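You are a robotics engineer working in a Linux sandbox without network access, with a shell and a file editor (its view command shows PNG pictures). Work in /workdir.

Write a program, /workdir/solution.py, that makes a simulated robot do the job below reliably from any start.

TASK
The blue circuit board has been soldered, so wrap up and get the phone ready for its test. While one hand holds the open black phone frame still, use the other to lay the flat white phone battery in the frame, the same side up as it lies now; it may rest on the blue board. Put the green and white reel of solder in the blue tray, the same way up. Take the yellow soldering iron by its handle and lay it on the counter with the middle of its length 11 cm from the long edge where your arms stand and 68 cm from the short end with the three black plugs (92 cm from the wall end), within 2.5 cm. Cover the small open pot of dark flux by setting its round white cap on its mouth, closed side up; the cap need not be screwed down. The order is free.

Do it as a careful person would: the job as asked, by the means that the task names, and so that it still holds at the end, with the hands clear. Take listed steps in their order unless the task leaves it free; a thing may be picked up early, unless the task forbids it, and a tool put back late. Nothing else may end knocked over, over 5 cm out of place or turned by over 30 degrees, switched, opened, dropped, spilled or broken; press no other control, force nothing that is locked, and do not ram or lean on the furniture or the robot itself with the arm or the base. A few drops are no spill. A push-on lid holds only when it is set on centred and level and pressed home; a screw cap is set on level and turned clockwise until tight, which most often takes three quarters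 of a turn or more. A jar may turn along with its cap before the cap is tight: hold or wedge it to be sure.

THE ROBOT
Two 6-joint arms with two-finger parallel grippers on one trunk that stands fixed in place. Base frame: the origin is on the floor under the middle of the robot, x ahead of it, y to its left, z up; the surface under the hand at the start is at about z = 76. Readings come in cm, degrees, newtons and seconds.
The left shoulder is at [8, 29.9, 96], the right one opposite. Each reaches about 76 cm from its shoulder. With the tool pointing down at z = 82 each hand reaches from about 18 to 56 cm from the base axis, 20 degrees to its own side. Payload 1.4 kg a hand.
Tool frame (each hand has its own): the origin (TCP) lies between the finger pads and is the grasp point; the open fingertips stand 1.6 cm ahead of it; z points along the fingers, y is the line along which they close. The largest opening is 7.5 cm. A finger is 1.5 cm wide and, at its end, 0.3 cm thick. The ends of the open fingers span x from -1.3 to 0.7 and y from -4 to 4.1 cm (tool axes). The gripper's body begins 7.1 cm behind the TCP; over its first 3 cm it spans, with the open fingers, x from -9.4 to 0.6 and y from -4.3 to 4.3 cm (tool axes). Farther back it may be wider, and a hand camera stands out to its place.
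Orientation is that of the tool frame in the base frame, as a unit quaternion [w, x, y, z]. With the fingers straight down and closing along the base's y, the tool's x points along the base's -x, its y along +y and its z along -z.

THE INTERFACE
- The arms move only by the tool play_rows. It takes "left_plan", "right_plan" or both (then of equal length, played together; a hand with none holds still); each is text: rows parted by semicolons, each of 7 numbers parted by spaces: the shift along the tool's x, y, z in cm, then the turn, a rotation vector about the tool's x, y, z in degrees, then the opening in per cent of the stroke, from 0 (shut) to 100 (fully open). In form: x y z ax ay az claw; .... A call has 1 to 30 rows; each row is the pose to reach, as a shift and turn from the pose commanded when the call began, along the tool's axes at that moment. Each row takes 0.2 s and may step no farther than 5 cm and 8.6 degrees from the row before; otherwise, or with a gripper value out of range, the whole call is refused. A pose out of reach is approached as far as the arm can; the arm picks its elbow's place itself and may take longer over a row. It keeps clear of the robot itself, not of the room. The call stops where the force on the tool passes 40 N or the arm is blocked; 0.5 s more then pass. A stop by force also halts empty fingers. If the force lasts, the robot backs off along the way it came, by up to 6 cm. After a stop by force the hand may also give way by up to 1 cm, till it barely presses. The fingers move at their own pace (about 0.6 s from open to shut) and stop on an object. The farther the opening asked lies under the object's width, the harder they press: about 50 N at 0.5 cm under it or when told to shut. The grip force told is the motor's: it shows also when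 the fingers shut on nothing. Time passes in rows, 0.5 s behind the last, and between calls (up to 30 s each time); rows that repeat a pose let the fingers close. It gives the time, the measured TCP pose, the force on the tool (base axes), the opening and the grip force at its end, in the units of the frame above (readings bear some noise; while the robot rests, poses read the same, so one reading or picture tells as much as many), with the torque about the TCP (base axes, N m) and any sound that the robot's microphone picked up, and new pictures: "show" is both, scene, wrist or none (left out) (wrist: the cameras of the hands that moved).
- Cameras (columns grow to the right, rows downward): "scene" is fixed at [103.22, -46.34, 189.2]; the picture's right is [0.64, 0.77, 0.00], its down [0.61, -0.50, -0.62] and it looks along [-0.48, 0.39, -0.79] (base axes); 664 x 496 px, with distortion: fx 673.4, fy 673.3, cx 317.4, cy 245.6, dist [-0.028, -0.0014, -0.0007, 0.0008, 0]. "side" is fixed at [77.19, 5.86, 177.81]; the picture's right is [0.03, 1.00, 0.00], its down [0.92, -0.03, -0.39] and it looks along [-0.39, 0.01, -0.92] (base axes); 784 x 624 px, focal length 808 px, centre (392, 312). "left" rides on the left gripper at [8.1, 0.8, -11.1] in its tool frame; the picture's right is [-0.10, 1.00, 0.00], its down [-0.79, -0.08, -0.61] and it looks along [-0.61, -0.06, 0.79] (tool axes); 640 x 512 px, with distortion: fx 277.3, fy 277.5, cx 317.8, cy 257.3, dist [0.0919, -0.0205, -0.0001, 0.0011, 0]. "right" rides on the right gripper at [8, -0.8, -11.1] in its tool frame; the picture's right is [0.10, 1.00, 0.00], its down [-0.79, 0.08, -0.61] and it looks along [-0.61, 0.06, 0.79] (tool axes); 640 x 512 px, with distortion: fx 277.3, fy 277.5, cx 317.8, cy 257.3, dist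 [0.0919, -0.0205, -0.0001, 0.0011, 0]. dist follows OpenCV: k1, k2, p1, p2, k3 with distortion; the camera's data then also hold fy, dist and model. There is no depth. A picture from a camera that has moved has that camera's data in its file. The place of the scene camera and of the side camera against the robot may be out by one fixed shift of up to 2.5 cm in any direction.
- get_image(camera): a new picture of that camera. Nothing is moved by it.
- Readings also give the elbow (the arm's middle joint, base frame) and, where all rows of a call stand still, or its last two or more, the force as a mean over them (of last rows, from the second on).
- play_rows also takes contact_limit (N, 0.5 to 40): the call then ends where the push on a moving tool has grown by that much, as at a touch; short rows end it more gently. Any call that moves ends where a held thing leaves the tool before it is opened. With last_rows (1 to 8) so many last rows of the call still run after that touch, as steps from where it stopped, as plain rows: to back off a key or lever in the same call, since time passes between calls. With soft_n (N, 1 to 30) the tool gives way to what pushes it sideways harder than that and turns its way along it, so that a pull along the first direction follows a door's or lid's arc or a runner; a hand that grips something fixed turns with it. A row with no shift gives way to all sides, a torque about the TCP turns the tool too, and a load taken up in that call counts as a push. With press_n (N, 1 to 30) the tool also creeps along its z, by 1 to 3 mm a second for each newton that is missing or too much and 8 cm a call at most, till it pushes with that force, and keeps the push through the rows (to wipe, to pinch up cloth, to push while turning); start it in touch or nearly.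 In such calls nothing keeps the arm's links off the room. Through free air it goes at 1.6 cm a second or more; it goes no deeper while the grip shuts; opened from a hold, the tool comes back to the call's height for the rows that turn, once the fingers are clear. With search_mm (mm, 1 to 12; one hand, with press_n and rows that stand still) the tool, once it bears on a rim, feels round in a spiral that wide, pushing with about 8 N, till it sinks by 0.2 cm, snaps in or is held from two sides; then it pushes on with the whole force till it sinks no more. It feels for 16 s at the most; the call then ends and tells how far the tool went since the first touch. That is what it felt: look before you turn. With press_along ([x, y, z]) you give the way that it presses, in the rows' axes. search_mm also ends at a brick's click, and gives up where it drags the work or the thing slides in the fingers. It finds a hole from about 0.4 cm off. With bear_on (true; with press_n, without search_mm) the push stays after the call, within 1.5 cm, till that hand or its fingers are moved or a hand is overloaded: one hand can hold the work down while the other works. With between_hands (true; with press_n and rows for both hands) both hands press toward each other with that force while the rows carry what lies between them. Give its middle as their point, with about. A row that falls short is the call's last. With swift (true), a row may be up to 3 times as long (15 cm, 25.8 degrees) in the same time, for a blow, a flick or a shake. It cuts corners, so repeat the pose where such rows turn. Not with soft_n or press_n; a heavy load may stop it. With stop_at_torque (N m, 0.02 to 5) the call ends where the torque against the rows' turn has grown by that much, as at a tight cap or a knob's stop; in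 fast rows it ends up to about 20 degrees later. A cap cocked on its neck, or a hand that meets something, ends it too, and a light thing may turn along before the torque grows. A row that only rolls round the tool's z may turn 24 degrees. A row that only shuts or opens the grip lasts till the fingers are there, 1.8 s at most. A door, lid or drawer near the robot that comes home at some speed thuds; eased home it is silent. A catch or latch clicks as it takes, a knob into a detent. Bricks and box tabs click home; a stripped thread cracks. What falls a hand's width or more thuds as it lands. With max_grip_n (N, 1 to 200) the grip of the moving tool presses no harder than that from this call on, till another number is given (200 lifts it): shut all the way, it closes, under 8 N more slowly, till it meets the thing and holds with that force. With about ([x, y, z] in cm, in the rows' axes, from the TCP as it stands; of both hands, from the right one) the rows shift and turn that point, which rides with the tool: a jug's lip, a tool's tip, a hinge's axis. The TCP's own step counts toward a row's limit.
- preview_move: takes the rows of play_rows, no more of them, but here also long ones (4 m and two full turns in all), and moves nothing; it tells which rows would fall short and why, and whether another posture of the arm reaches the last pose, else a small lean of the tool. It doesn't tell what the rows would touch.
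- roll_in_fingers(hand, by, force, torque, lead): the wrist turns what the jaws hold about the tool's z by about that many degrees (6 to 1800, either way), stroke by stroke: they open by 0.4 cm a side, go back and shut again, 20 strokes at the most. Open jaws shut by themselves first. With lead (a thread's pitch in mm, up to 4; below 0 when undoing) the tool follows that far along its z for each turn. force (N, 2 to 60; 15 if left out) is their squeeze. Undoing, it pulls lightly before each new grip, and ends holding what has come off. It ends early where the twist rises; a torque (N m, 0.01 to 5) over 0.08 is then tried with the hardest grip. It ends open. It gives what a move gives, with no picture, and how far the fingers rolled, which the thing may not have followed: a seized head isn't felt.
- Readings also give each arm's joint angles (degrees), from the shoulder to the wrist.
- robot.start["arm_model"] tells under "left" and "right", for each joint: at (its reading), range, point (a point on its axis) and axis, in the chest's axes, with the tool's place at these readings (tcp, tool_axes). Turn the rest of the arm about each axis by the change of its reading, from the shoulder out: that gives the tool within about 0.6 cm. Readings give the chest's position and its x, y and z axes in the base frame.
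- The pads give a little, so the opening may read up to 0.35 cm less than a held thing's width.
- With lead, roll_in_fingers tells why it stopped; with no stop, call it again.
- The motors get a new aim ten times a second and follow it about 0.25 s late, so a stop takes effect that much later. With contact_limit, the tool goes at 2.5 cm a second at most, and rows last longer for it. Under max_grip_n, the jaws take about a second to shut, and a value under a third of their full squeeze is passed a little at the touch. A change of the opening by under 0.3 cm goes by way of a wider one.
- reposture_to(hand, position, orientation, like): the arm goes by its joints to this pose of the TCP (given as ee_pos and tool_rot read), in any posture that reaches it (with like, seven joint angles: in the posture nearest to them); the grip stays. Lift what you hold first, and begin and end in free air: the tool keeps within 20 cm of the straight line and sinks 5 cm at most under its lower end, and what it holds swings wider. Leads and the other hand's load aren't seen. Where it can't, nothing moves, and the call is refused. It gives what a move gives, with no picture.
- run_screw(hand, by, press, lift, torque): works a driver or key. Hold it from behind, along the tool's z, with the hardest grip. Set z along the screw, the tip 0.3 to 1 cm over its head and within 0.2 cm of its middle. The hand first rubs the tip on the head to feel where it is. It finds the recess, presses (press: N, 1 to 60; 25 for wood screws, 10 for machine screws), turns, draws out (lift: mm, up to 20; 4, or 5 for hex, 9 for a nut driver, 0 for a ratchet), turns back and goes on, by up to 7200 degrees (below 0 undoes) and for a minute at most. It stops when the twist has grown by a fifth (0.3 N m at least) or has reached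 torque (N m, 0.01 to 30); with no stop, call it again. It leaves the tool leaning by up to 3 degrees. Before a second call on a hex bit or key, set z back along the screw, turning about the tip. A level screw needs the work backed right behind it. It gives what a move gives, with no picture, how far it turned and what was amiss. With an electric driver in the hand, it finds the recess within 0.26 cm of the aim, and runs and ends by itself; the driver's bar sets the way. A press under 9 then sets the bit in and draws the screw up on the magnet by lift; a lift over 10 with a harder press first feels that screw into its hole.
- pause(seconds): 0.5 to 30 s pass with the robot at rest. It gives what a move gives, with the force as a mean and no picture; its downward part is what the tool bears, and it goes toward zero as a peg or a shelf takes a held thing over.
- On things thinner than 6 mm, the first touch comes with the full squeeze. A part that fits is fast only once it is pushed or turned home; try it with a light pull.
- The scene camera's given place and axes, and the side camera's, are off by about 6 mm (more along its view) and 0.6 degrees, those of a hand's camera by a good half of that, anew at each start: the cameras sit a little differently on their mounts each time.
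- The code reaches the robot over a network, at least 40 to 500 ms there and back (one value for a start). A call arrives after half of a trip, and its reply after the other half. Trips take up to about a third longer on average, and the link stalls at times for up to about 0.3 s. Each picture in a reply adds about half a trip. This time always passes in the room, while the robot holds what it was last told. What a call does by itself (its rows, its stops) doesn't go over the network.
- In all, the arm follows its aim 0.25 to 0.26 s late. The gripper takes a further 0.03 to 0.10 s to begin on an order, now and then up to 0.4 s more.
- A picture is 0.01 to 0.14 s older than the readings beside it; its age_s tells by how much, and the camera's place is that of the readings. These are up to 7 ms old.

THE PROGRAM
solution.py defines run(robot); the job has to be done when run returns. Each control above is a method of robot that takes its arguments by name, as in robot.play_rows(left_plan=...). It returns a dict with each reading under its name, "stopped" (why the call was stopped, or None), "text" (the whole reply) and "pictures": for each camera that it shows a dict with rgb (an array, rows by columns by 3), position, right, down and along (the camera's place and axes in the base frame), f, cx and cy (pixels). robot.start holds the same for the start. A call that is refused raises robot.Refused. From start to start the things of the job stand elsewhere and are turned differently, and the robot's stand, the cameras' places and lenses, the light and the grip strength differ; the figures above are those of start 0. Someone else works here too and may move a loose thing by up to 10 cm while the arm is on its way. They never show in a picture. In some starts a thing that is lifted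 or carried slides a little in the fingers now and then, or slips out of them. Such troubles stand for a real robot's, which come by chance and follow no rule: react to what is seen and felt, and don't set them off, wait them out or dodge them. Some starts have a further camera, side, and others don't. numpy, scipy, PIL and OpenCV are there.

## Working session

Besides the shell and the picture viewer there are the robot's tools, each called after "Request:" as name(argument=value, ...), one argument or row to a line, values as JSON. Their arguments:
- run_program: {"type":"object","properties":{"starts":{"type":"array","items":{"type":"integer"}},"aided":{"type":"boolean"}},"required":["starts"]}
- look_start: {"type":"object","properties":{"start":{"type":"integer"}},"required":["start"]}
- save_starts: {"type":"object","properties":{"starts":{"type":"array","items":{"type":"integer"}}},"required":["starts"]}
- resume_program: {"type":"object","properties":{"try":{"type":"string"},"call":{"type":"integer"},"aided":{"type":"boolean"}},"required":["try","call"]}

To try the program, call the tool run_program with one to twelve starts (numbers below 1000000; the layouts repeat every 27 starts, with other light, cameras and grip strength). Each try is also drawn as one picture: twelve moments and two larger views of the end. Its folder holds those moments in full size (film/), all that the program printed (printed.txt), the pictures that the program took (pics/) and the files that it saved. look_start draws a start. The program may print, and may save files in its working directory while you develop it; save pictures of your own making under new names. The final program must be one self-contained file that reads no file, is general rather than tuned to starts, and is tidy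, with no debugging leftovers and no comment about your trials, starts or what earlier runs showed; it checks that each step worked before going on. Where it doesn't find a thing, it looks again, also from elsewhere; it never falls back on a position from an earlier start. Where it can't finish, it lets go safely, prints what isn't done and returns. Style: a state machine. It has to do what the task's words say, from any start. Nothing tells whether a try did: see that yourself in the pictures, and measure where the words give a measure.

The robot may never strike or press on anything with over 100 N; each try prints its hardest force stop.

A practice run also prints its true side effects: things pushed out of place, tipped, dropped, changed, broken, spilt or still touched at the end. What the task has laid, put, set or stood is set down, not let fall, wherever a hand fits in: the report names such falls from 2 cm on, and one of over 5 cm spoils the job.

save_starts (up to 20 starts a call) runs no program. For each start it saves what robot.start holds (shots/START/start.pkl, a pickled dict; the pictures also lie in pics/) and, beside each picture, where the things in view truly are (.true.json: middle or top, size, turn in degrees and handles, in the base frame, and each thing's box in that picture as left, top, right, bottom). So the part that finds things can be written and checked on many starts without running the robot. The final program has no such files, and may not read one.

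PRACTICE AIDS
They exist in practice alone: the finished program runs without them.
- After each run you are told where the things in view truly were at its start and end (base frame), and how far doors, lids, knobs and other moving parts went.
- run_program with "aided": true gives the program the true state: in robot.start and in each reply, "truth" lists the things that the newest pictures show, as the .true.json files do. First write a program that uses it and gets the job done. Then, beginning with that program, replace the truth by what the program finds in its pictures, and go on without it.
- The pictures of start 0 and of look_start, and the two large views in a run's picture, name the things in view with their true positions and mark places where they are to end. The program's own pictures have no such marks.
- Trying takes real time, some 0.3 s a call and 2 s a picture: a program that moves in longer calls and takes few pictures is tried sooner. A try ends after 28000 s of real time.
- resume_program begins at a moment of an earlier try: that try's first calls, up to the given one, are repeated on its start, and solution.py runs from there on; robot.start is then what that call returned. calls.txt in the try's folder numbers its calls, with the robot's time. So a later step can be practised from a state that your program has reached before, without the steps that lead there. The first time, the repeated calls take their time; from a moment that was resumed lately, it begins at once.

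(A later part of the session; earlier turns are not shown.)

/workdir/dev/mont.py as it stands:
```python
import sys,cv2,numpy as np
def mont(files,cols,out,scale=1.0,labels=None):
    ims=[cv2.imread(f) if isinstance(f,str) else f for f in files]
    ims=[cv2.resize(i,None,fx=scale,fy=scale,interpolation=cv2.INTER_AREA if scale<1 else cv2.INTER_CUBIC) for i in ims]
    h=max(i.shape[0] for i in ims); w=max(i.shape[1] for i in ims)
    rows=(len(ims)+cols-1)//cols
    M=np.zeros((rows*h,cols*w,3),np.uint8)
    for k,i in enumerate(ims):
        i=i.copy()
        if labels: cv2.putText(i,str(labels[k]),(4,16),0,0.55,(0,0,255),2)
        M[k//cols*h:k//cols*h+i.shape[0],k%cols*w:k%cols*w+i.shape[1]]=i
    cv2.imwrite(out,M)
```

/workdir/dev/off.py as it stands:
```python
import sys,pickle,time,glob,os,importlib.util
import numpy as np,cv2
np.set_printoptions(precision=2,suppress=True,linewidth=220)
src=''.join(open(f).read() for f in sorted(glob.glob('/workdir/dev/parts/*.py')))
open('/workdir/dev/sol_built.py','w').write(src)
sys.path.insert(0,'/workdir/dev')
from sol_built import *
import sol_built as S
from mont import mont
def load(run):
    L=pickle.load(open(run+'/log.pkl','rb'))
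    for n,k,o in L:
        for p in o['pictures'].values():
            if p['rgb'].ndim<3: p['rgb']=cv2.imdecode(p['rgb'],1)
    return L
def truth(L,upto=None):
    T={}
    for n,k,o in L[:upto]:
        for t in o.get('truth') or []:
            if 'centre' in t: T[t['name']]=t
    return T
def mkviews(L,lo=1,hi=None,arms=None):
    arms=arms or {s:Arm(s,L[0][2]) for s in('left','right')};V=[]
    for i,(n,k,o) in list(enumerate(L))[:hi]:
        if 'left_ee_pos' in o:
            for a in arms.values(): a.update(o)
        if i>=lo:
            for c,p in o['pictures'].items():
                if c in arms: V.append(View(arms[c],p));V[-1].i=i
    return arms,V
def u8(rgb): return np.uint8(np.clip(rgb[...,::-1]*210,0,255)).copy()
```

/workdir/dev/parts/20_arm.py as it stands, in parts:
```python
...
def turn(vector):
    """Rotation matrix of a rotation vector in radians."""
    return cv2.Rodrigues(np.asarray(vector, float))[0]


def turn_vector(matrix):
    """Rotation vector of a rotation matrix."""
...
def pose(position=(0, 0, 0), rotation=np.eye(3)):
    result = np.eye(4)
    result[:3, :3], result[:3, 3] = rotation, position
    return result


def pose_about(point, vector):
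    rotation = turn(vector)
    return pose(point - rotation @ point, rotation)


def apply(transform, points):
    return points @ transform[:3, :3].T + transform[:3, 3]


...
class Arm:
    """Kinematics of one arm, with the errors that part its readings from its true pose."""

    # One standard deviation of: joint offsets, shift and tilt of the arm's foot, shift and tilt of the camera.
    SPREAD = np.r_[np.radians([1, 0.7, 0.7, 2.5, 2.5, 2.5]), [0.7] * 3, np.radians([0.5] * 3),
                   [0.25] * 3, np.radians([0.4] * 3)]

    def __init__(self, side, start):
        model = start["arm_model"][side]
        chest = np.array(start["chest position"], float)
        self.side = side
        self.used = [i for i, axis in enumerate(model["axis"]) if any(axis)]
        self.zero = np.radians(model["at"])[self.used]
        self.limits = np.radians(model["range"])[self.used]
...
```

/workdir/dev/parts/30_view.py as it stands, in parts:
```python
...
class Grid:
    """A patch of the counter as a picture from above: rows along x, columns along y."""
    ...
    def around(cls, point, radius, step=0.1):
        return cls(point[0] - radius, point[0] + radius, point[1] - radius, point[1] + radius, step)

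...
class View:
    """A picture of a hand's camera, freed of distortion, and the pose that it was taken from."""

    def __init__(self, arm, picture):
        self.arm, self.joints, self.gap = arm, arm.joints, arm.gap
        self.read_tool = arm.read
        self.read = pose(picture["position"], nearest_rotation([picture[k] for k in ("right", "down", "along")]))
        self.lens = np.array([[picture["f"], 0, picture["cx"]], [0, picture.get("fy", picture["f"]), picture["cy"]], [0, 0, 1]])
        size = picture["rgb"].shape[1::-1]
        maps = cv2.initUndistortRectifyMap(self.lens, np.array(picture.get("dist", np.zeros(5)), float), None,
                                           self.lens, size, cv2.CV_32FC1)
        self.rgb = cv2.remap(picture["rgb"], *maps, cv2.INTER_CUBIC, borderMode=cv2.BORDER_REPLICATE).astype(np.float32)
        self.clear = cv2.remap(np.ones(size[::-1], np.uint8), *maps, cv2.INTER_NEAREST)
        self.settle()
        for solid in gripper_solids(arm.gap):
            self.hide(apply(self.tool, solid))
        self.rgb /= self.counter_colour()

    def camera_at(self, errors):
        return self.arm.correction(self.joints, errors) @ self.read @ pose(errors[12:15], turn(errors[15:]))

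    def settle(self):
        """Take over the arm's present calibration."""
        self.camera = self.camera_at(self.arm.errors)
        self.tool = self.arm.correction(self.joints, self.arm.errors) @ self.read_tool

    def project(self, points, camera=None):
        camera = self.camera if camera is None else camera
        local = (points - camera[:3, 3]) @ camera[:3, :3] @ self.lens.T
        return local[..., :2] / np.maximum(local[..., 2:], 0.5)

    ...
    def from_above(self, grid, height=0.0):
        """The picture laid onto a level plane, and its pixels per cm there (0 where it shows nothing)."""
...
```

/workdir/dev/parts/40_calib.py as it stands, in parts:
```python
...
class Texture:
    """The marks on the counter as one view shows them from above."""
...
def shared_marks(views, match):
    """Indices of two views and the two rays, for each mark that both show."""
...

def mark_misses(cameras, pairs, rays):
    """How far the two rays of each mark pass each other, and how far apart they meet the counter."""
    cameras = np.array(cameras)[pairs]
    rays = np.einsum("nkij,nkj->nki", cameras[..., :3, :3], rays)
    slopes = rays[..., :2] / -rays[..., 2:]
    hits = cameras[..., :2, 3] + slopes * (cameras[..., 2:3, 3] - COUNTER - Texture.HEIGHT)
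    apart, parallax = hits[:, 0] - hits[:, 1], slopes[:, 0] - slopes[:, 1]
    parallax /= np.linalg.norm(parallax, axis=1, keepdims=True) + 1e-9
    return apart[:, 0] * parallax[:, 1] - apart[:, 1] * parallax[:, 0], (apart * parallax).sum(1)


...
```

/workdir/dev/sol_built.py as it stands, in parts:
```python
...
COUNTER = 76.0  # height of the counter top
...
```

View /workdir/view/a.png

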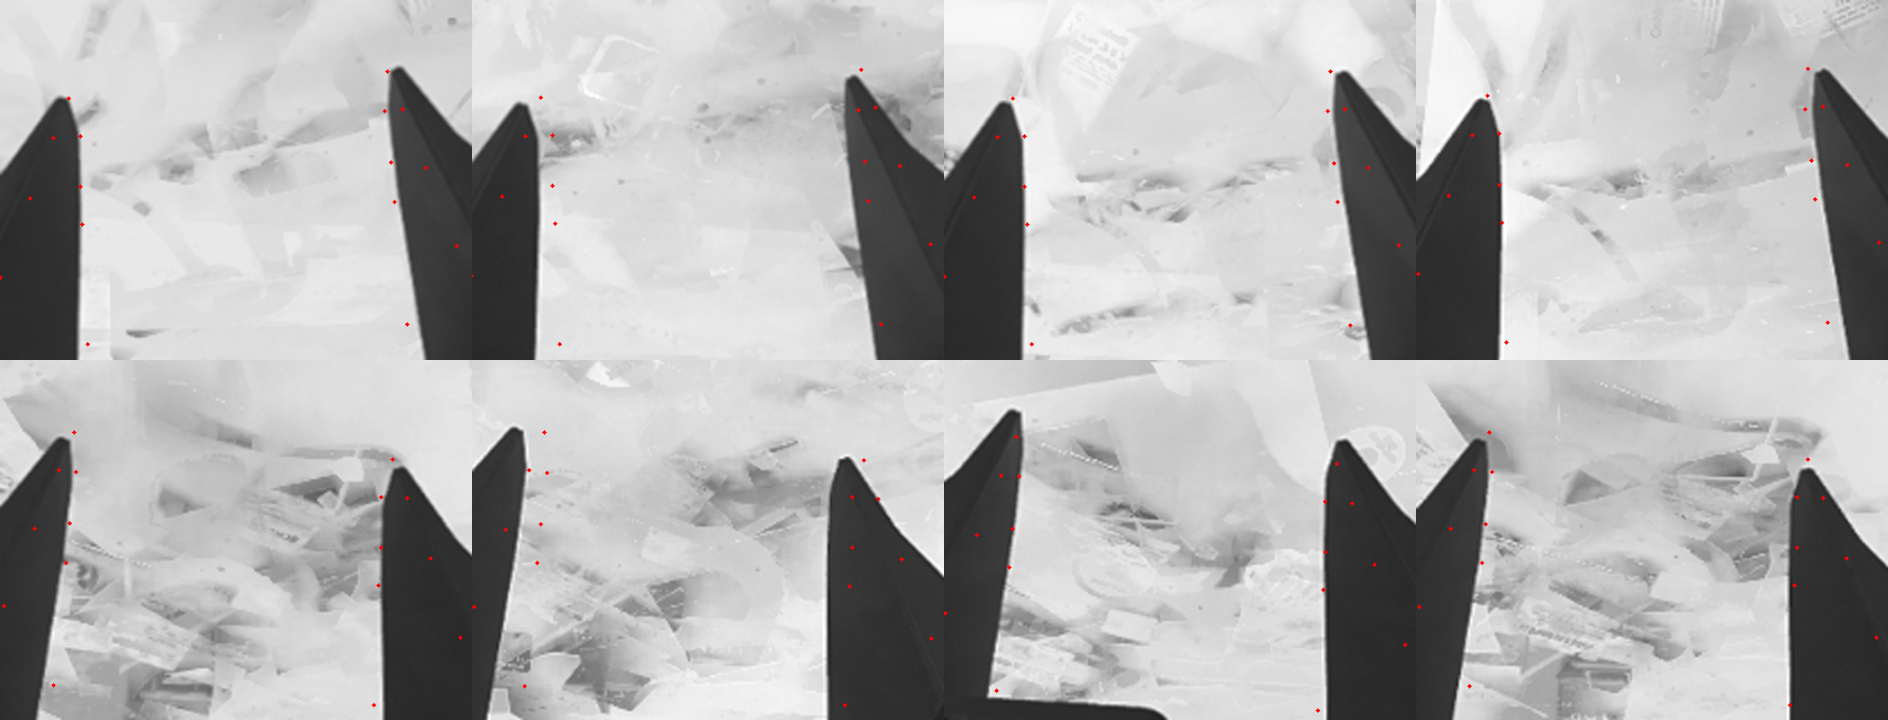

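```bash
cd /workdir; cat > dev/t3.py <<'E'
# mean outline of the fingers in tool coordinates: silhouettes cut with the plane of the inner face
from off import *
from scipy.ndimage import map_coordinates
import json
sil=[]
for run in sorted(glob.glob('runs/00[56]_*')):
    L=load(run);arms,V=mkviews(L)
    for s in('left','right'):
        W=[v for v in V if v.arm.side==s and v.gap>7.3]
        m=np.percentile([v.rgb.mean(2) for v in W],85,axis=0);v=W[0]
        c=max(cv2.findContours(np.uint8(cv2.resize(m[190:330],None,fx=4,fy=4,interpolation=cv2.INTER_CUBIC)<0.55),0,1)[0],key=len)
        C=[(c[:,0]+.5)/4-.5+(0,190) for c in cv2.findContours(np.uint8(cv2.resize(m[190:330],None,fx=4,fy=4,interpolation=cv2.INTER_CUBIC)<0.55),0,1)[0] if len(c)>500]
        cam=np.linalg.inv(v.tool)@v.camera
        u=np.vstack(C);r=np.c_[u,np.ones(len(u))]@np.linalg.inv(v.lens).T@cam[:3,:3].T
        tips=[]
        for sg in(-1,1):
            k=(np.sign(u[:,0]-318)==sg)&(abs(u[:,0]-318)<110);uu=u[k];top=uu[uu[:,1]<uu[:,1].min()+2].mean(0)
            rr=cam[:3,:3]@np.linalg.inv(v.lens)@np.r_[top,1];P=cam[:3,3]+rr*(1.55-cam[2,3])/rr[2];tips+=[P[:2]]
        print(run[-8:],s,v.gap,cam[:3,3],np.array(tips).ravel(),'mid',np.mean(tips,0),'sep',tips[1]-tips[0])
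        sil.append((s,cam,v.lens,m))
pickle.dump(sil,open('dev/sil.pkl','wb'))
E
python3 dev/t3.py
```

```text
5_start0 left 7.49 [  8.04   0.87 -11.06] [ 0.62 -3.9   0.66  3.99] mid [0.64 0.05] sep [0.04 7.88]
5_start0 right 7.5 [  8.06  -0.8  -11.06] [ 0.4  -4.02  0.39  3.98] mid [ 0.39 -0.02] sep [-0.02  8.01]
_start22 left 7.5 [  8.12   0.73 -11.05] [ 0.46 -4.49  0.42  3.78] mid [ 0.44 -0.36] sep [-0.04  8.27]
_start22 right 7.5 [  8.    -0.81 -11.08] [ 0.42 -3.79  0.45  4.03] mid [0.44 0.12] sep [0.03 7.82]
5_start3 left 7.5 [  7.95   0.82 -11.05] [ 0.13 -4.02  0.14  3.95] mid [ 0.14 -0.04] sep [0.02 7.97]
5_start3 right 7.49 [  8.1   -0.75 -11.07] [ 0.4  -3.83  0.44  4.28] mid [0.42 0.22] sep [0.03 8.11]
6_start0 left 7.49 [  8.05   0.87 -11.05] [ 0.63 -3.9   0.66  3.98] mid [0.64 0.04] sep [0.03 7.88]
6_start0 right 7.5 [  8.07  -0.82 -11.07] [ 0.42 -4.02  0.39  3.98] mid [ 0.41 -0.02] sep [-0.02  8.01]
6_start1 left 7.5 [  7.99   0.87 -11.05] [ 0.46 -4.26  0.43  3.58] mid [ 0.45 -0.34] sep [-0.03  7.84]
6_start1 right 7.51 [  8.07  -0.81 -11.07] [ 0.65 -4.41  0.61  3.3 ] mid [ 0.63 -0.55] sep [-0.05  7.71]
_start10 left 7.47 [  8.03   0.9  -11.07] [ 0.51 -3.96  0.55  4.02] mid [0.53 0.03] sep [0.05 7.98]
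_start10 right 7.52 [  8.12  -0.81 -10.98] [ 1.27 -3.79  1.24  3.73] mid [ 1.26 -0.03] sep [-0.03  7.52]
6_start5 left 7.5 [  7.97   0.8  -11.06] [ 0.51 -3.88  0.52  4.1 ] mid [0.52 0.11] sep [0.01 7.98]
6_start5 right 7.49 [  8.04  -0.82 -11.06] [ 0.4  -3.99  0.33  3.79] mid [ 0.37 -0.1 ] sep [-0.07  7.78]
6_start7 left 7.52 [  7.99   0.92 -11.03] [ 0.9  -4.03  0.91  3.74] mid [ 0.91 -0.14] sep [0.01 7.77]
6_start7 right 7.49 [  8.06  -0.79 -11.06] [ 0.33 -3.86  0.3   4.08] mid [0.31 0.11] sep [-0.03  7.94]
6_start8 left 7.5 [  7.95   0.79 -11.05] [ 0.72 -3.66  0.74  3.83] mid [0.73 0.08] sep [0.02 7.5 ]
6_start8 right 7.51 [  8.1   -0.75 -11.07] [ 0.62 -3.8   0.58  3.94] mid [0.6  0.07] sep [-0.04  7.73]
```

```bash
cd /workdir; python3 - <<'E'
s=open('dev/parts/40_calib.py').read()
s=s[:s.index('def mark_misses')]
s+='''def mark_misses(cameras, rays):
    """For each mark, how far its two rays pass each other and how far apart they meet the counter."""
    rays = np.einsum("nkij,nkj->nki", cameras[..., :3, :3], rays)
    slopes = rays[..., :2] / -rays[..., 2:]
    hits = cameras[..., :2, 3] + slopes * (cameras[..., 2:3, 3] - COUNTER - Texture.HEIGHT)
    apart, parallax = hits[:, 0] - hits[:, 1], slopes[:, 0] - slopes[:, 1]
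    parallax /= np.linalg.norm(parallax, axis=1, keepdims=True) + 1e-9
    return np.c_[apart[:, 0] * parallax[:, 1] - apart[:, 1] * parallax[:, 0], (apart * parallax).sum(1)]


def fingertip_misses(views):
    """A function of the arm's errors: how far, in pixels, the fingertips are from where the pictures show them."""
    view = views[0]
    tips = np.array([(0.55, side * (view.gap / 2 + 0.18), 1.55) for side in (-1, 1)])
    tips = apply(np.linalg.inv(view.read) @ view.read_tool, tips)
    brightest = np.max([each.rgb.mean(2) for each in views], axis=0)
    seen = []
    for corner in view.project(tips, np.eye(4)).astype(int) - 30:
        window = brightest[corner[1]:corner[1] + 70, corner[0]:corner[0] + 60]
        labels = cv2.connectedComponents(np.uint8(cv2.resize(window, None, fx=4, fy=4) < 0.58))[1]
        rows, columns = np.nonzero(labels == np.bincount(labels[labels > 0]).argmax())
        top = rows < rows.min() + 8
        seen.append(corner + (np.array([columns[top].mean(), rows.min() + 4]) - 1.5) / 4)
    return lambda errors: (view.project(tips, small_pose(errors[12:])) - seen).ravel()


def slopes_of(function, values, step=1e-5):
    """Derivatives of a function by each of these values, along a last axis."""
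    base = function(values)
    return np.stack([(function(values + step * unit) - base) / step for unit in np.eye(len(values))], -1)


def adjust(views, fingertips, pairs, rays, tolerances):
    """Fit the arms' errors, and a little slack for each view, so that all marks agree between the views."""
    owners = {owner: len(owner.errors) for owner in [*fingertips, *views]}
    ends = np.cumsum(list(owners.values()))
    span = {owner: slice(end - size, end) for (owner, size), end in zip(owners.items(), ends)}
    spread = np.concatenate([owner.SPREAD for owner in owners])
    motion = np.zeros((len(views), 6, len(spread)))
    for block, view in zip(motion, views):
        undo = np.linalg.inv(view.camera)
        block[:, span[view.arm]] = slopes_of(lambda errors: pose_vector(undo @ view.camera_at(errors)), view.arm.errors)
        block[:, span[view]] = np.eye(6)
    for tolerance in tolerances:
        cameras = np.array([view.camera for view in views])[pairs]
        misses = mark_misses(cameras, rays)
        local = slopes_of(lambda v: mark_misses(cameras @ [small_pose(v[:6]), small_pose(v[6:])], rays), np.zeros(12))
        rows = local[..., :6] @ motion[pairs[:, 0]] + local[..., 6:] @ motion[pairs[:, 1]]
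        trust = np.cumprod(1 / (1 + (misses / tolerance) ** 2), axis=1) * 0.3 / tolerance
        trust[:, 1] *= np.where(misses[:, 1] > 0, 0.4, 0.8)  # marks may lie over the counter, never under it
        rows, misses = [(rows * trust[..., None]).reshape(-1, len(spread))], [(misses * trust).ravel()]
        for arm, function in fingertips.items():
            rows.append(np.zeros((4, len(spread))))
            rows[-1][:, span[arm]] = slopes_of(function, arm.errors) / 0.4
            misses.append(function(arm.errors) / 0.4)
        rows = np.vstack(rows + [np.diag(1 / spread)])
        misses = np.concatenate(misses + [owner.errors / owner.SPREAD for owner in owners])
        step = np.linalg.solve(rows.T @ rows, rows.T @ misses)
        for owner in owners:
            owner.errors = owner.errors - step[span[owner]]
        for view in views:
            view.settle()
    return np.median(np.abs(mark_misses(np.array([view.camera for view in views])[pairs], rays)[:, 0]))
'''
open('dev/parts/40_calib.py','w').write(s)
s=open('dev/parts/20_arm.py').read()
s=s.replace('''def pose_about(''','''def small_pose(values):
    return pose(values[:3], turn(values[3:]))


def pose_vector(transform):
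    return np.r_[transform[:3, 3], turn_vector(transform[:3, :3])]


def pose_about(''')
s=s.replace("[0.25] * 3, np.radians([0.4] * 3)]","[0.25, 0.25, 0.4], np.radians([0.4] * 3)]")
open('dev/parts/20_arm.py','w').write(s)
s=open('dev/parts/30_view.py').read()
s=s.replace('''taken from."""

''','''taken from."""

    SPREAD = np.r_[[0.04] * 3, np.radians([0.08] * 3)]  # of the errors that the arm's calibration leaves

''')
s=s.replace("        self.read_tool = arm.read\n","        self.read_tool, self.errors = arm.read, np.zeros(6)\n")
s=s.replace("@ self.read @ pose(errors[12:15], turn(errors[15:]))","@ self.read @ small_pose(errors[12:]) @ small_pose(self.errors)")
open('dev/parts/30_view.py','w').write(s)
E
cat > dev/t2.py <<'E'
from off import *
def calib(arms,V,verbose=False):
    tips={a:fingertip_misses([v for v in V if v.arm is a and v.gap>7.3]) for a in arms.values()}
    for m,tols in((Texture.recognise,(4,2,1,1,.6,.4)),(Texture.recognise,(1.5,1,.6,.4,.3,.2)),(Texture.track,(.3,.2,.15,.1)),(Texture.track,(.1,.08,.06,.06))):
        t=time.time();pairs,rays=shared_marks(V,m);t1=time.time()-t
        o=adjust(V,tips,pairs,rays,tols)
        cross=np.sum([V[i].arm is not V[j].arm for i,j in pairs])
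        if verbose: print('  ',len(pairs),'%.2f mm'%(o*10),'cross',cross,'t %.1f %.1f'%(t1,time.time()-t))
    if verbose:
        for a in arms.values(): 
            E=np.array([v.errors for v in V if v.arm is a])
            print('  ',a.side,np.degrees(a.errors[:6]),a.errors[6:9],np.degrees(a.errors[9:12]),a.errors[12:15],np.degrees(a.errors[15:]),'slack',E[:,:3].std(0)*10,np.degrees(E[:,3:].std(0)))
def cached(run,hi=None):
    L=load(run);arms,V=mkviews(L,hi=hi)
    E=pickle.load(open(run+'/err.pkl','rb'))
    for s,a in arms.items(): a.errors=E[s]
    for v,e in zip(V,E['views']): v.errors=e
    for v in V: v.settle()
    return L,arms,V
if __name__=='__main__':
  for run in sys.argv[1:]:
    L=load(run);arms,V=mkviews(L);print(run);calib(arms,V,True)
    pickle.dump({'views':[v.errors for v in V],**{s:a.errors for s,a in arms.items()}},open(run+'/err.pkl','wb'))
E
python3 dev/t2.py runs/006_*
```

```text
runs/006_start0
   1537 0.88 mm cross 28 t 1.5 1.7
   1537 0.79 mm cross 31 t 1.2 1.5
   1977 0.36 mm cross 30 t 1.0 1.2
   2001 0.32 mm cross 28 t 1.0 1.2
   left [ 0.12  0.32 -0.28 -2.25  1.2   0.22] [-0.28  0.13  0.62] [-0.03 -0.27 -0.03] [-0.05 -0.01  0.06] [-0.27  0.03  0.17] slack [0.11 0.17 0.08] [0.05 0.03 0.02]
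   right [-0.48  0.62  0.03  0.17 -0.26  0.85] [ 0.29 -0.13  0.78] [ 0.08 -0.31 -0.12] [ 0.03 -0.21  0.18] [-0.18  0.04 -0.16] slack [0.12 0.18 0.07] [0.05 0.03 0.02]
runs/006_start1
   1628 1.06 mm cross 73 t 1.3 1.5
   1729 0.96 mm cross 132 t 1.3 1.6
   2181 0.49 mm cross 166 t 1.1 1.3
   2132 0.41 mm cross 151 t 1.1 1.3
   left [ 0.32  0.11  0.58  0.17 -0.13  2.25] [-0.17  0.23  0.66] [-0.18 -0.33 -0.08] [ 0.28 -0.21 -0.16] [-0.36  0.2  -0.1 ] slack [0.15 0.23 0.09] [0.06 0.04 0.02]
   right [-0.08  0.8   0.46  3.18  0.81  0.75] [ 0.18 -0.23  0.85] [-0.05 -0.27 -0.01] [ 0.48  0.06 -0.23] [-0.26  0.29 -0.19] slack [0.08 0.22 0.05] [0.06 0.02 0.02]
runs/006_start10
   1529 1.07 mm cross 206 t 1.2 1.5
   1469 0.87 mm cross 184 t 1.2 1.5
   1646 0.49 mm cross 152 t 1.0 1.2
   1659 0.42 mm cross 131 t 1.0 1.2
   left [-0.12  0.35  0.11 -1.71 -1.31  2.54] [0.05 0.26 0.8 ] [ 0.13 -0.35  0.02] [-0.16 -0.1   0.19] [-0.15  0.41  0.32] slack [0.12 0.2  0.08] [0.05 0.03 0.01]
   right [-0.01  0.33 -0.11 -0.6   0.39  0.54] [-0.04 -0.26  0.39] [-0.35 -0.15  0.  ] [-0.11  0.52 -0.24] [-0.44  0.26 -0.09] slack [0.06 0.12 0.03] [0.03 0.02 0.02]
runs/006_start5
   1860 0.97 mm cross 126 t 1.3 1.5
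   1833 0.80 mm cross 86 t 1.4 1.7
   2172 0.35 mm cross 45 t 1.0 1.2
   2138 0.27 mm cross 17 t 1.0 1.2
   left [-0.2   0.66  0.44  1.65  0.49  0.07] [ 0.28 -0.    0.85] [-0.02 -0.4   0.05] [-0.15 -0.07  0.17] [-0.06  0.12  0.23] slack [0.17 0.23 0.05] [0.07 0.04 0.02]
   right [ 0.4   0.48  0.11 -1.37 -1.41  1.71] [-0.27  0.01  0.79] [-0.11 -0.32  0.1 ] [ 0.09 -0.25 -0.24] [-0.38  0.18 -0.2 ] slack [0.15 0.21 0.08] [0.05 0.04 0.03]
runs/006_start7
   1501 0.90 mm cross 26 t 1.2 1.5
   1520 0.83 mm cross 29 t 1.3 1.5
   2036 0.46 mm cross 28 t 1.0 1.2
   2057 0.39 mm cross 38 t 1.2 1.5
   left [ 0.26  0.23 -0.03 -0.97  0.45  0.04] [-0.1   0.    0.51] [-0.   -0.21 -0.06] [ 0.12  0.19 -0.01] [-0.33  0.23  0.01] slack [0.17 0.13 0.07] [0.03 0.05 0.01]
   right [ 0.03  0.73  0.12  0.55  1.93 -1.54] [0.12 0.   0.79] [ 0.02 -0.43  0.01] [-0.09 -0.2   0.02] [ 0.1   0.04 -0.14] slack [0.12 0.17 0.06] [0.05 0.03 0.03]
runs/006_start8
   1305 0.99 mm cross 0 t 1.3 1.5
   1337 0.86 mm cross 12 t 1.3 1.6
   1543 0.44 mm cross 0 t 1.2 1.4
   1548 0.41 mm cross 0 t 1.1 1.4
   left [-0.    0.37  0.14 -0.15  2.28  1.38] [0.01 0.   0.6 ] [-0.07 -0.25  0.  ] [-0.1   0.18 -0.59] [-0.17  0.08  0.09] slack [0.16 0.15 0.03] [0.04 0.04 0.01]
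   right [ 0.01  0.06  0.08  1.65 -2.46 -0.17] [0.   0.   0.55] [-0.07 -0.22  0.  ] [-0.07 -0.01 -0.22] [-0.22  0.03 -0.2 ] slack [0.04 0.08 0.02] [0.02 0.01 0.01]
```

```bash
cd /workdir; cat >> dev/parts/30_view.py <<'E'


def mosaic(views, grid, height):
    """All views blended on a level plane, the sharpest counting most, and where any of them sees it."""
    total, weight = np.zeros((*grid.shape, 3), np.float32), np.zeros(grid.shape, np.float32)
    for view in views:
        rgb, detail = view.from_above(grid, height)
        total += rgb * detail[..., None] ** 3
        weight += detail ** 3
    return (total + 1e-3) / (weight[..., None] + 1e-3), weight > 2.5 ** 3
E
cat > dev/t4.py <<'E'
from t2 import *
ims=[]
for run in ('runs/006_start10','runs/006_start7'):
    L,arms,V=cached(run);g=Grid(32,75,-78,55)
    ims.append(u8(mosaic(V,g,0.4)[0]))
mont(ims,1,'view/a.png',1.35)
E
python3 dev/t4.py
```

```text
(no output)
```

View /workdir/view/a.png

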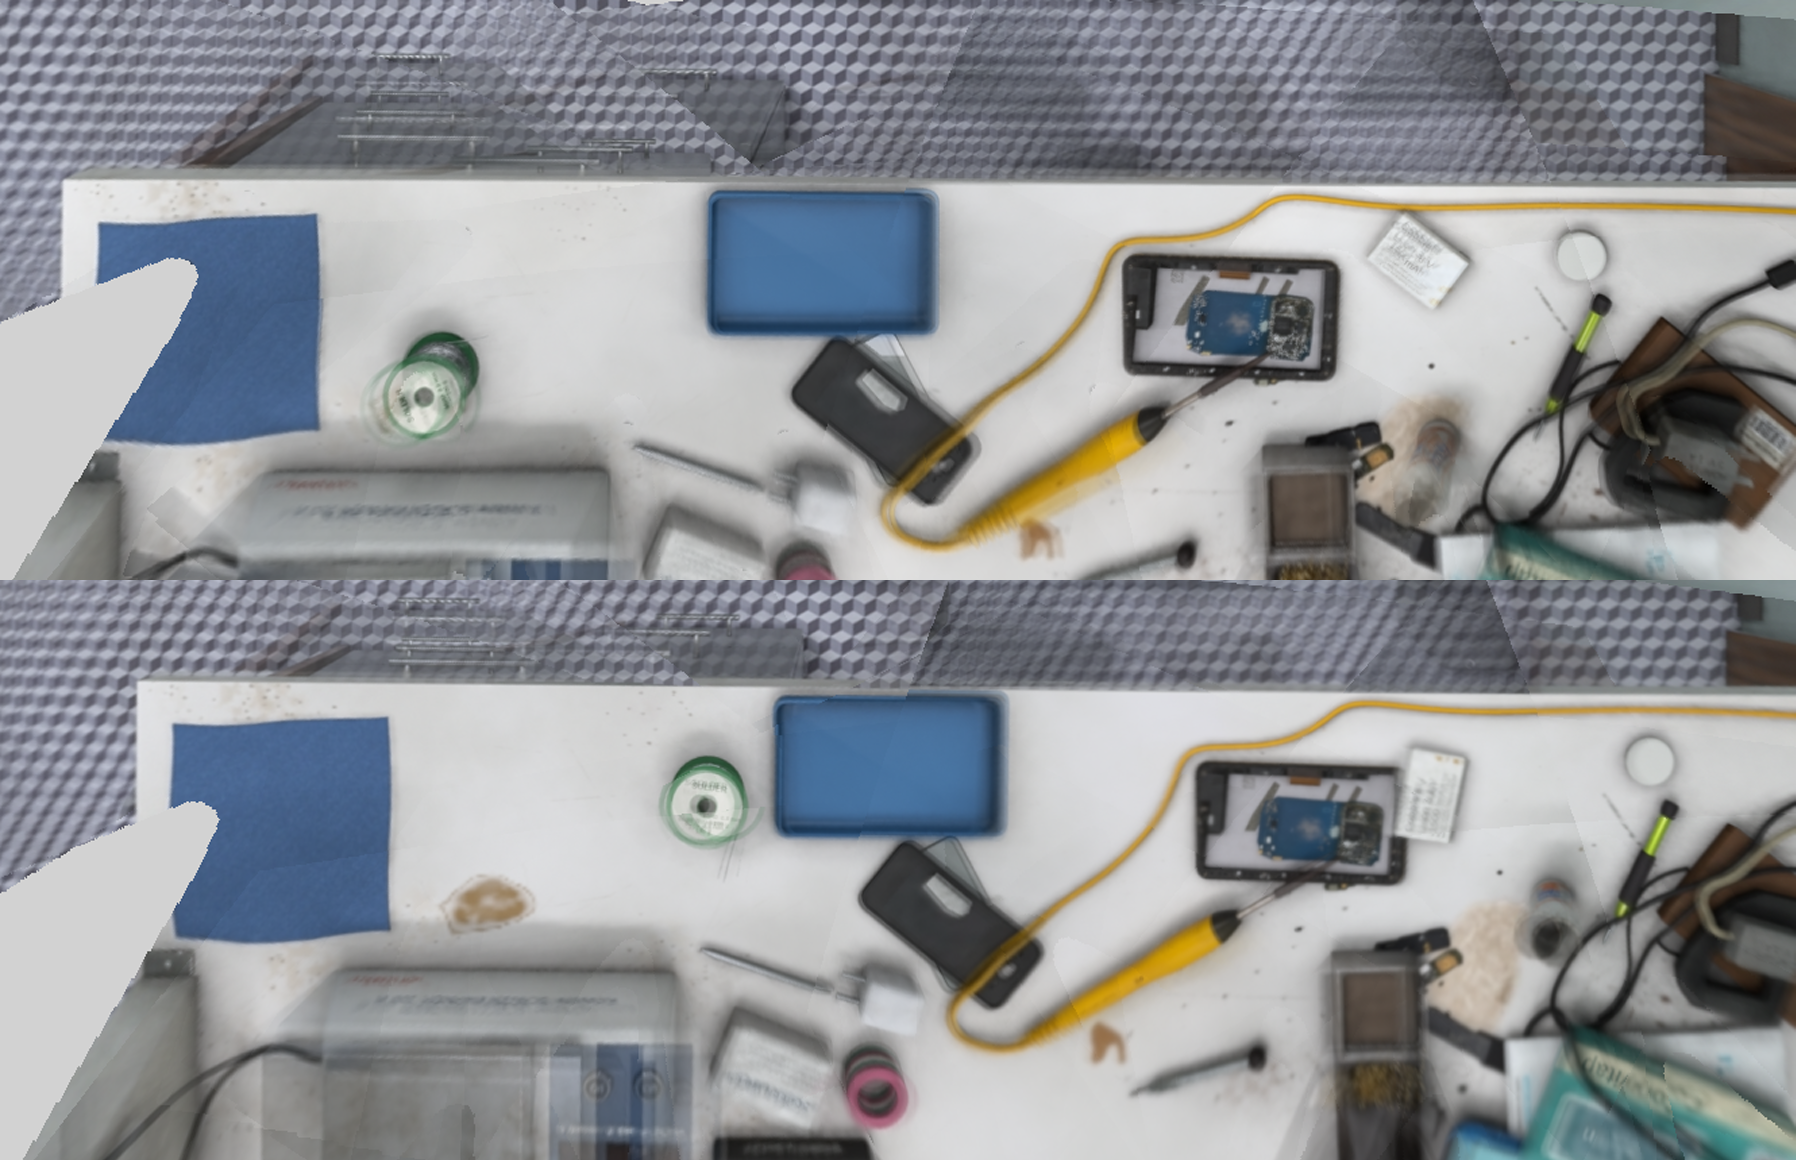

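```bash
cd /workdir; cat > dev/t4.py <<'E'
from t2 import *
ims=[]
for run in sorted(glob.glob('runs/006*')):
    L,arms,V=cached(run);T=truth(L)
    for name,h,r in(('white phone battery',.55,5),('white flux pot cap',.95,3.5),('small flux pot',4.7,3.5)):
        c=T[name]['centre'];g=Grid.around(c,r,r/80)
        ims.append(u8(mosaic(V,g,h)[0]))
        o=sorted([v.from_above(g,h) for v in V],key=lambda o:-o[1].mean())
        for k in range(3): ims.append(u8(o[k][0]*(o[k][1]>0)[...,None]))
mont(ims,12,'view/a.png',1)
E
python3 dev/t4.py
```

```text
(no output)
```

View /workdir/view/a.png

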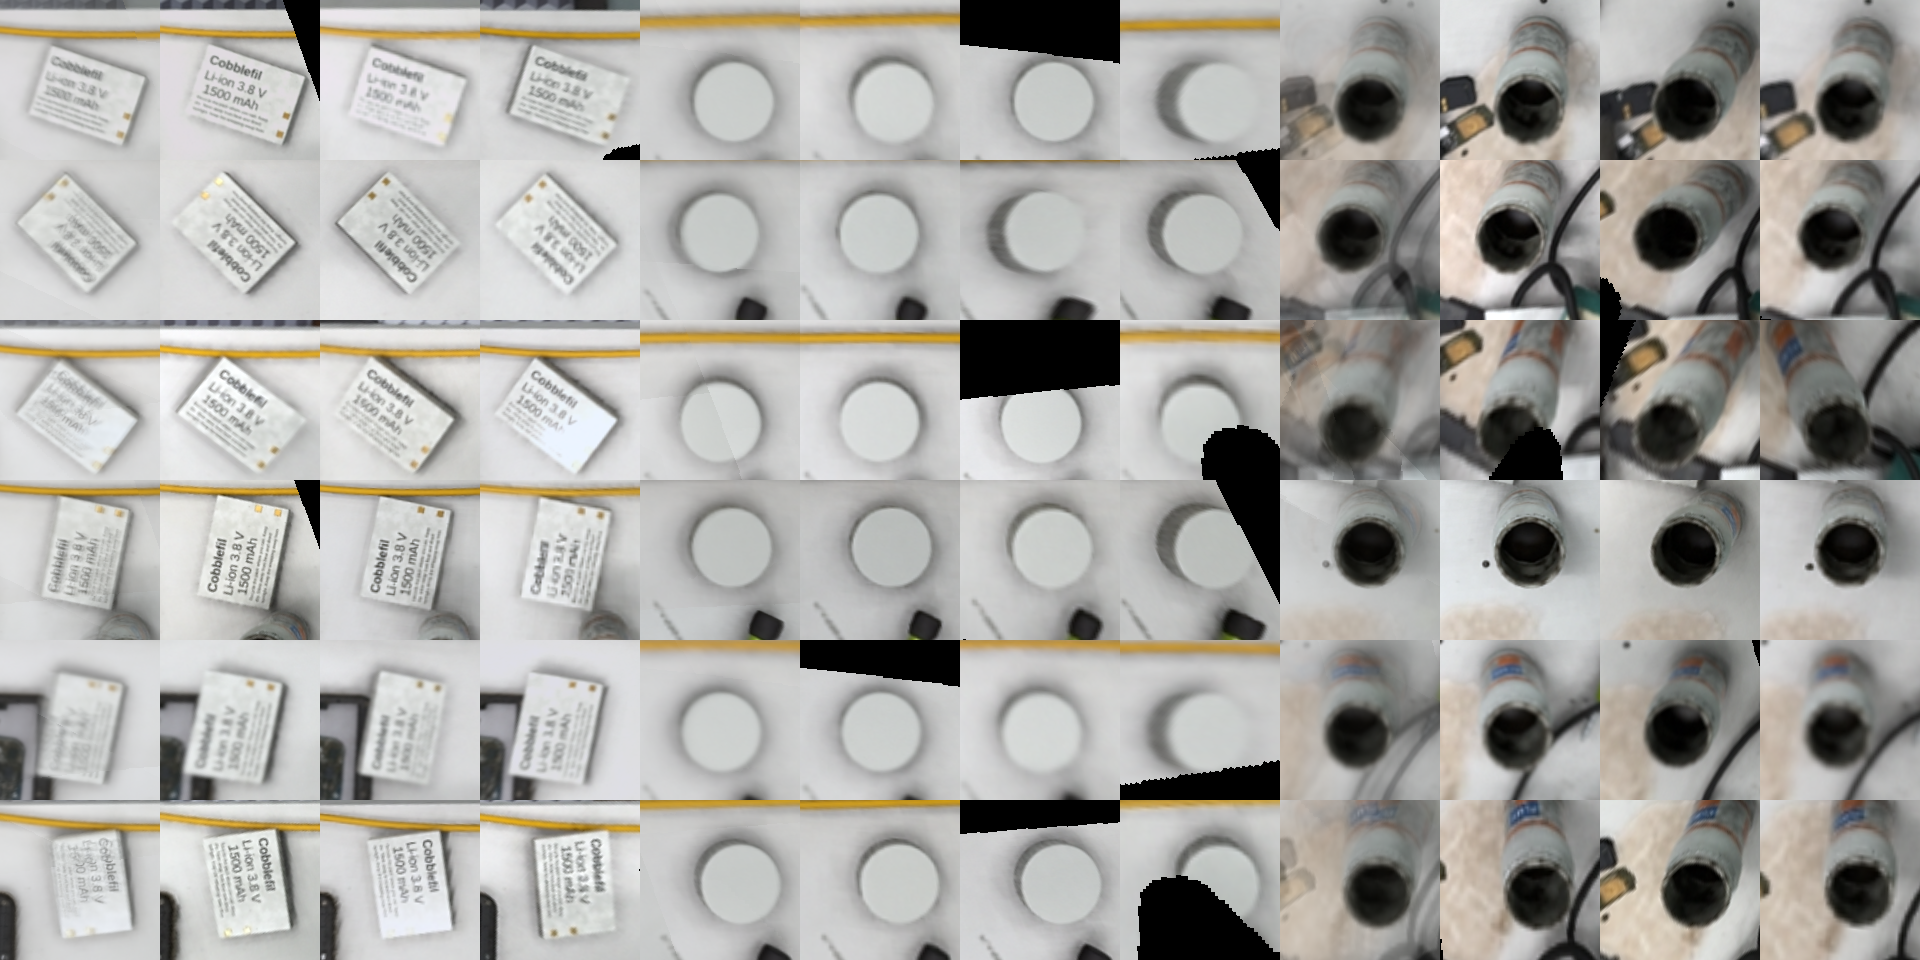

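```bash
cd /workdir; cat > dev/t5.py <<'E'
from t2 import *
ims=[]
for run in sys.argv[1:]:
    L,arms,V=cached(run);T=truth(L)
    pairs,rays=shared_marks(V,Texture.track);C=np.array([v.camera for v in V])[pairs]
    m=mark_misses(C,rays);r=np.einsum("nkij,nkj->nki",C[...,:3,:3],rays);sl=r[...,:2]/-r[...,2:];n=np.linalg.norm(sl[:,0]-sl[:,1],axis=1)
    h=m[:,1]/n+Texture.HEIGHT;P=C[:,0,:2,3]+sl[:,0]*(C[:,0,2,3]-76-h)[:,None];k=(n>0.25)&(abs(m[:,0])<0.06)
    g=Grid(35,75,-75,55);im=cv2.resize(u8(mosaic(V,g,0.4)[0]),None,fx=1.35,fy=1.35)
    key=np.round(P/2.5).astype(int)
    for q in np.unique(key[k],axis=0):
        s=(key==q).all(1)&k
        if s.sum()>=2:
            c=np.median(P[s],0);cv2.putText(im,'%d'%round(np.median(h[s])*10),(int((c[1]+75)*13.5)-5,int((c[0]-35)*13.5)+5),0,0.5,(0,0,255),2)
    ims.append(im)
mont(ims,1,'view/a.png',1)
E
python3 dev/t5.py runs/006_start10 runs/006_start5
```

```text
(no output)
```

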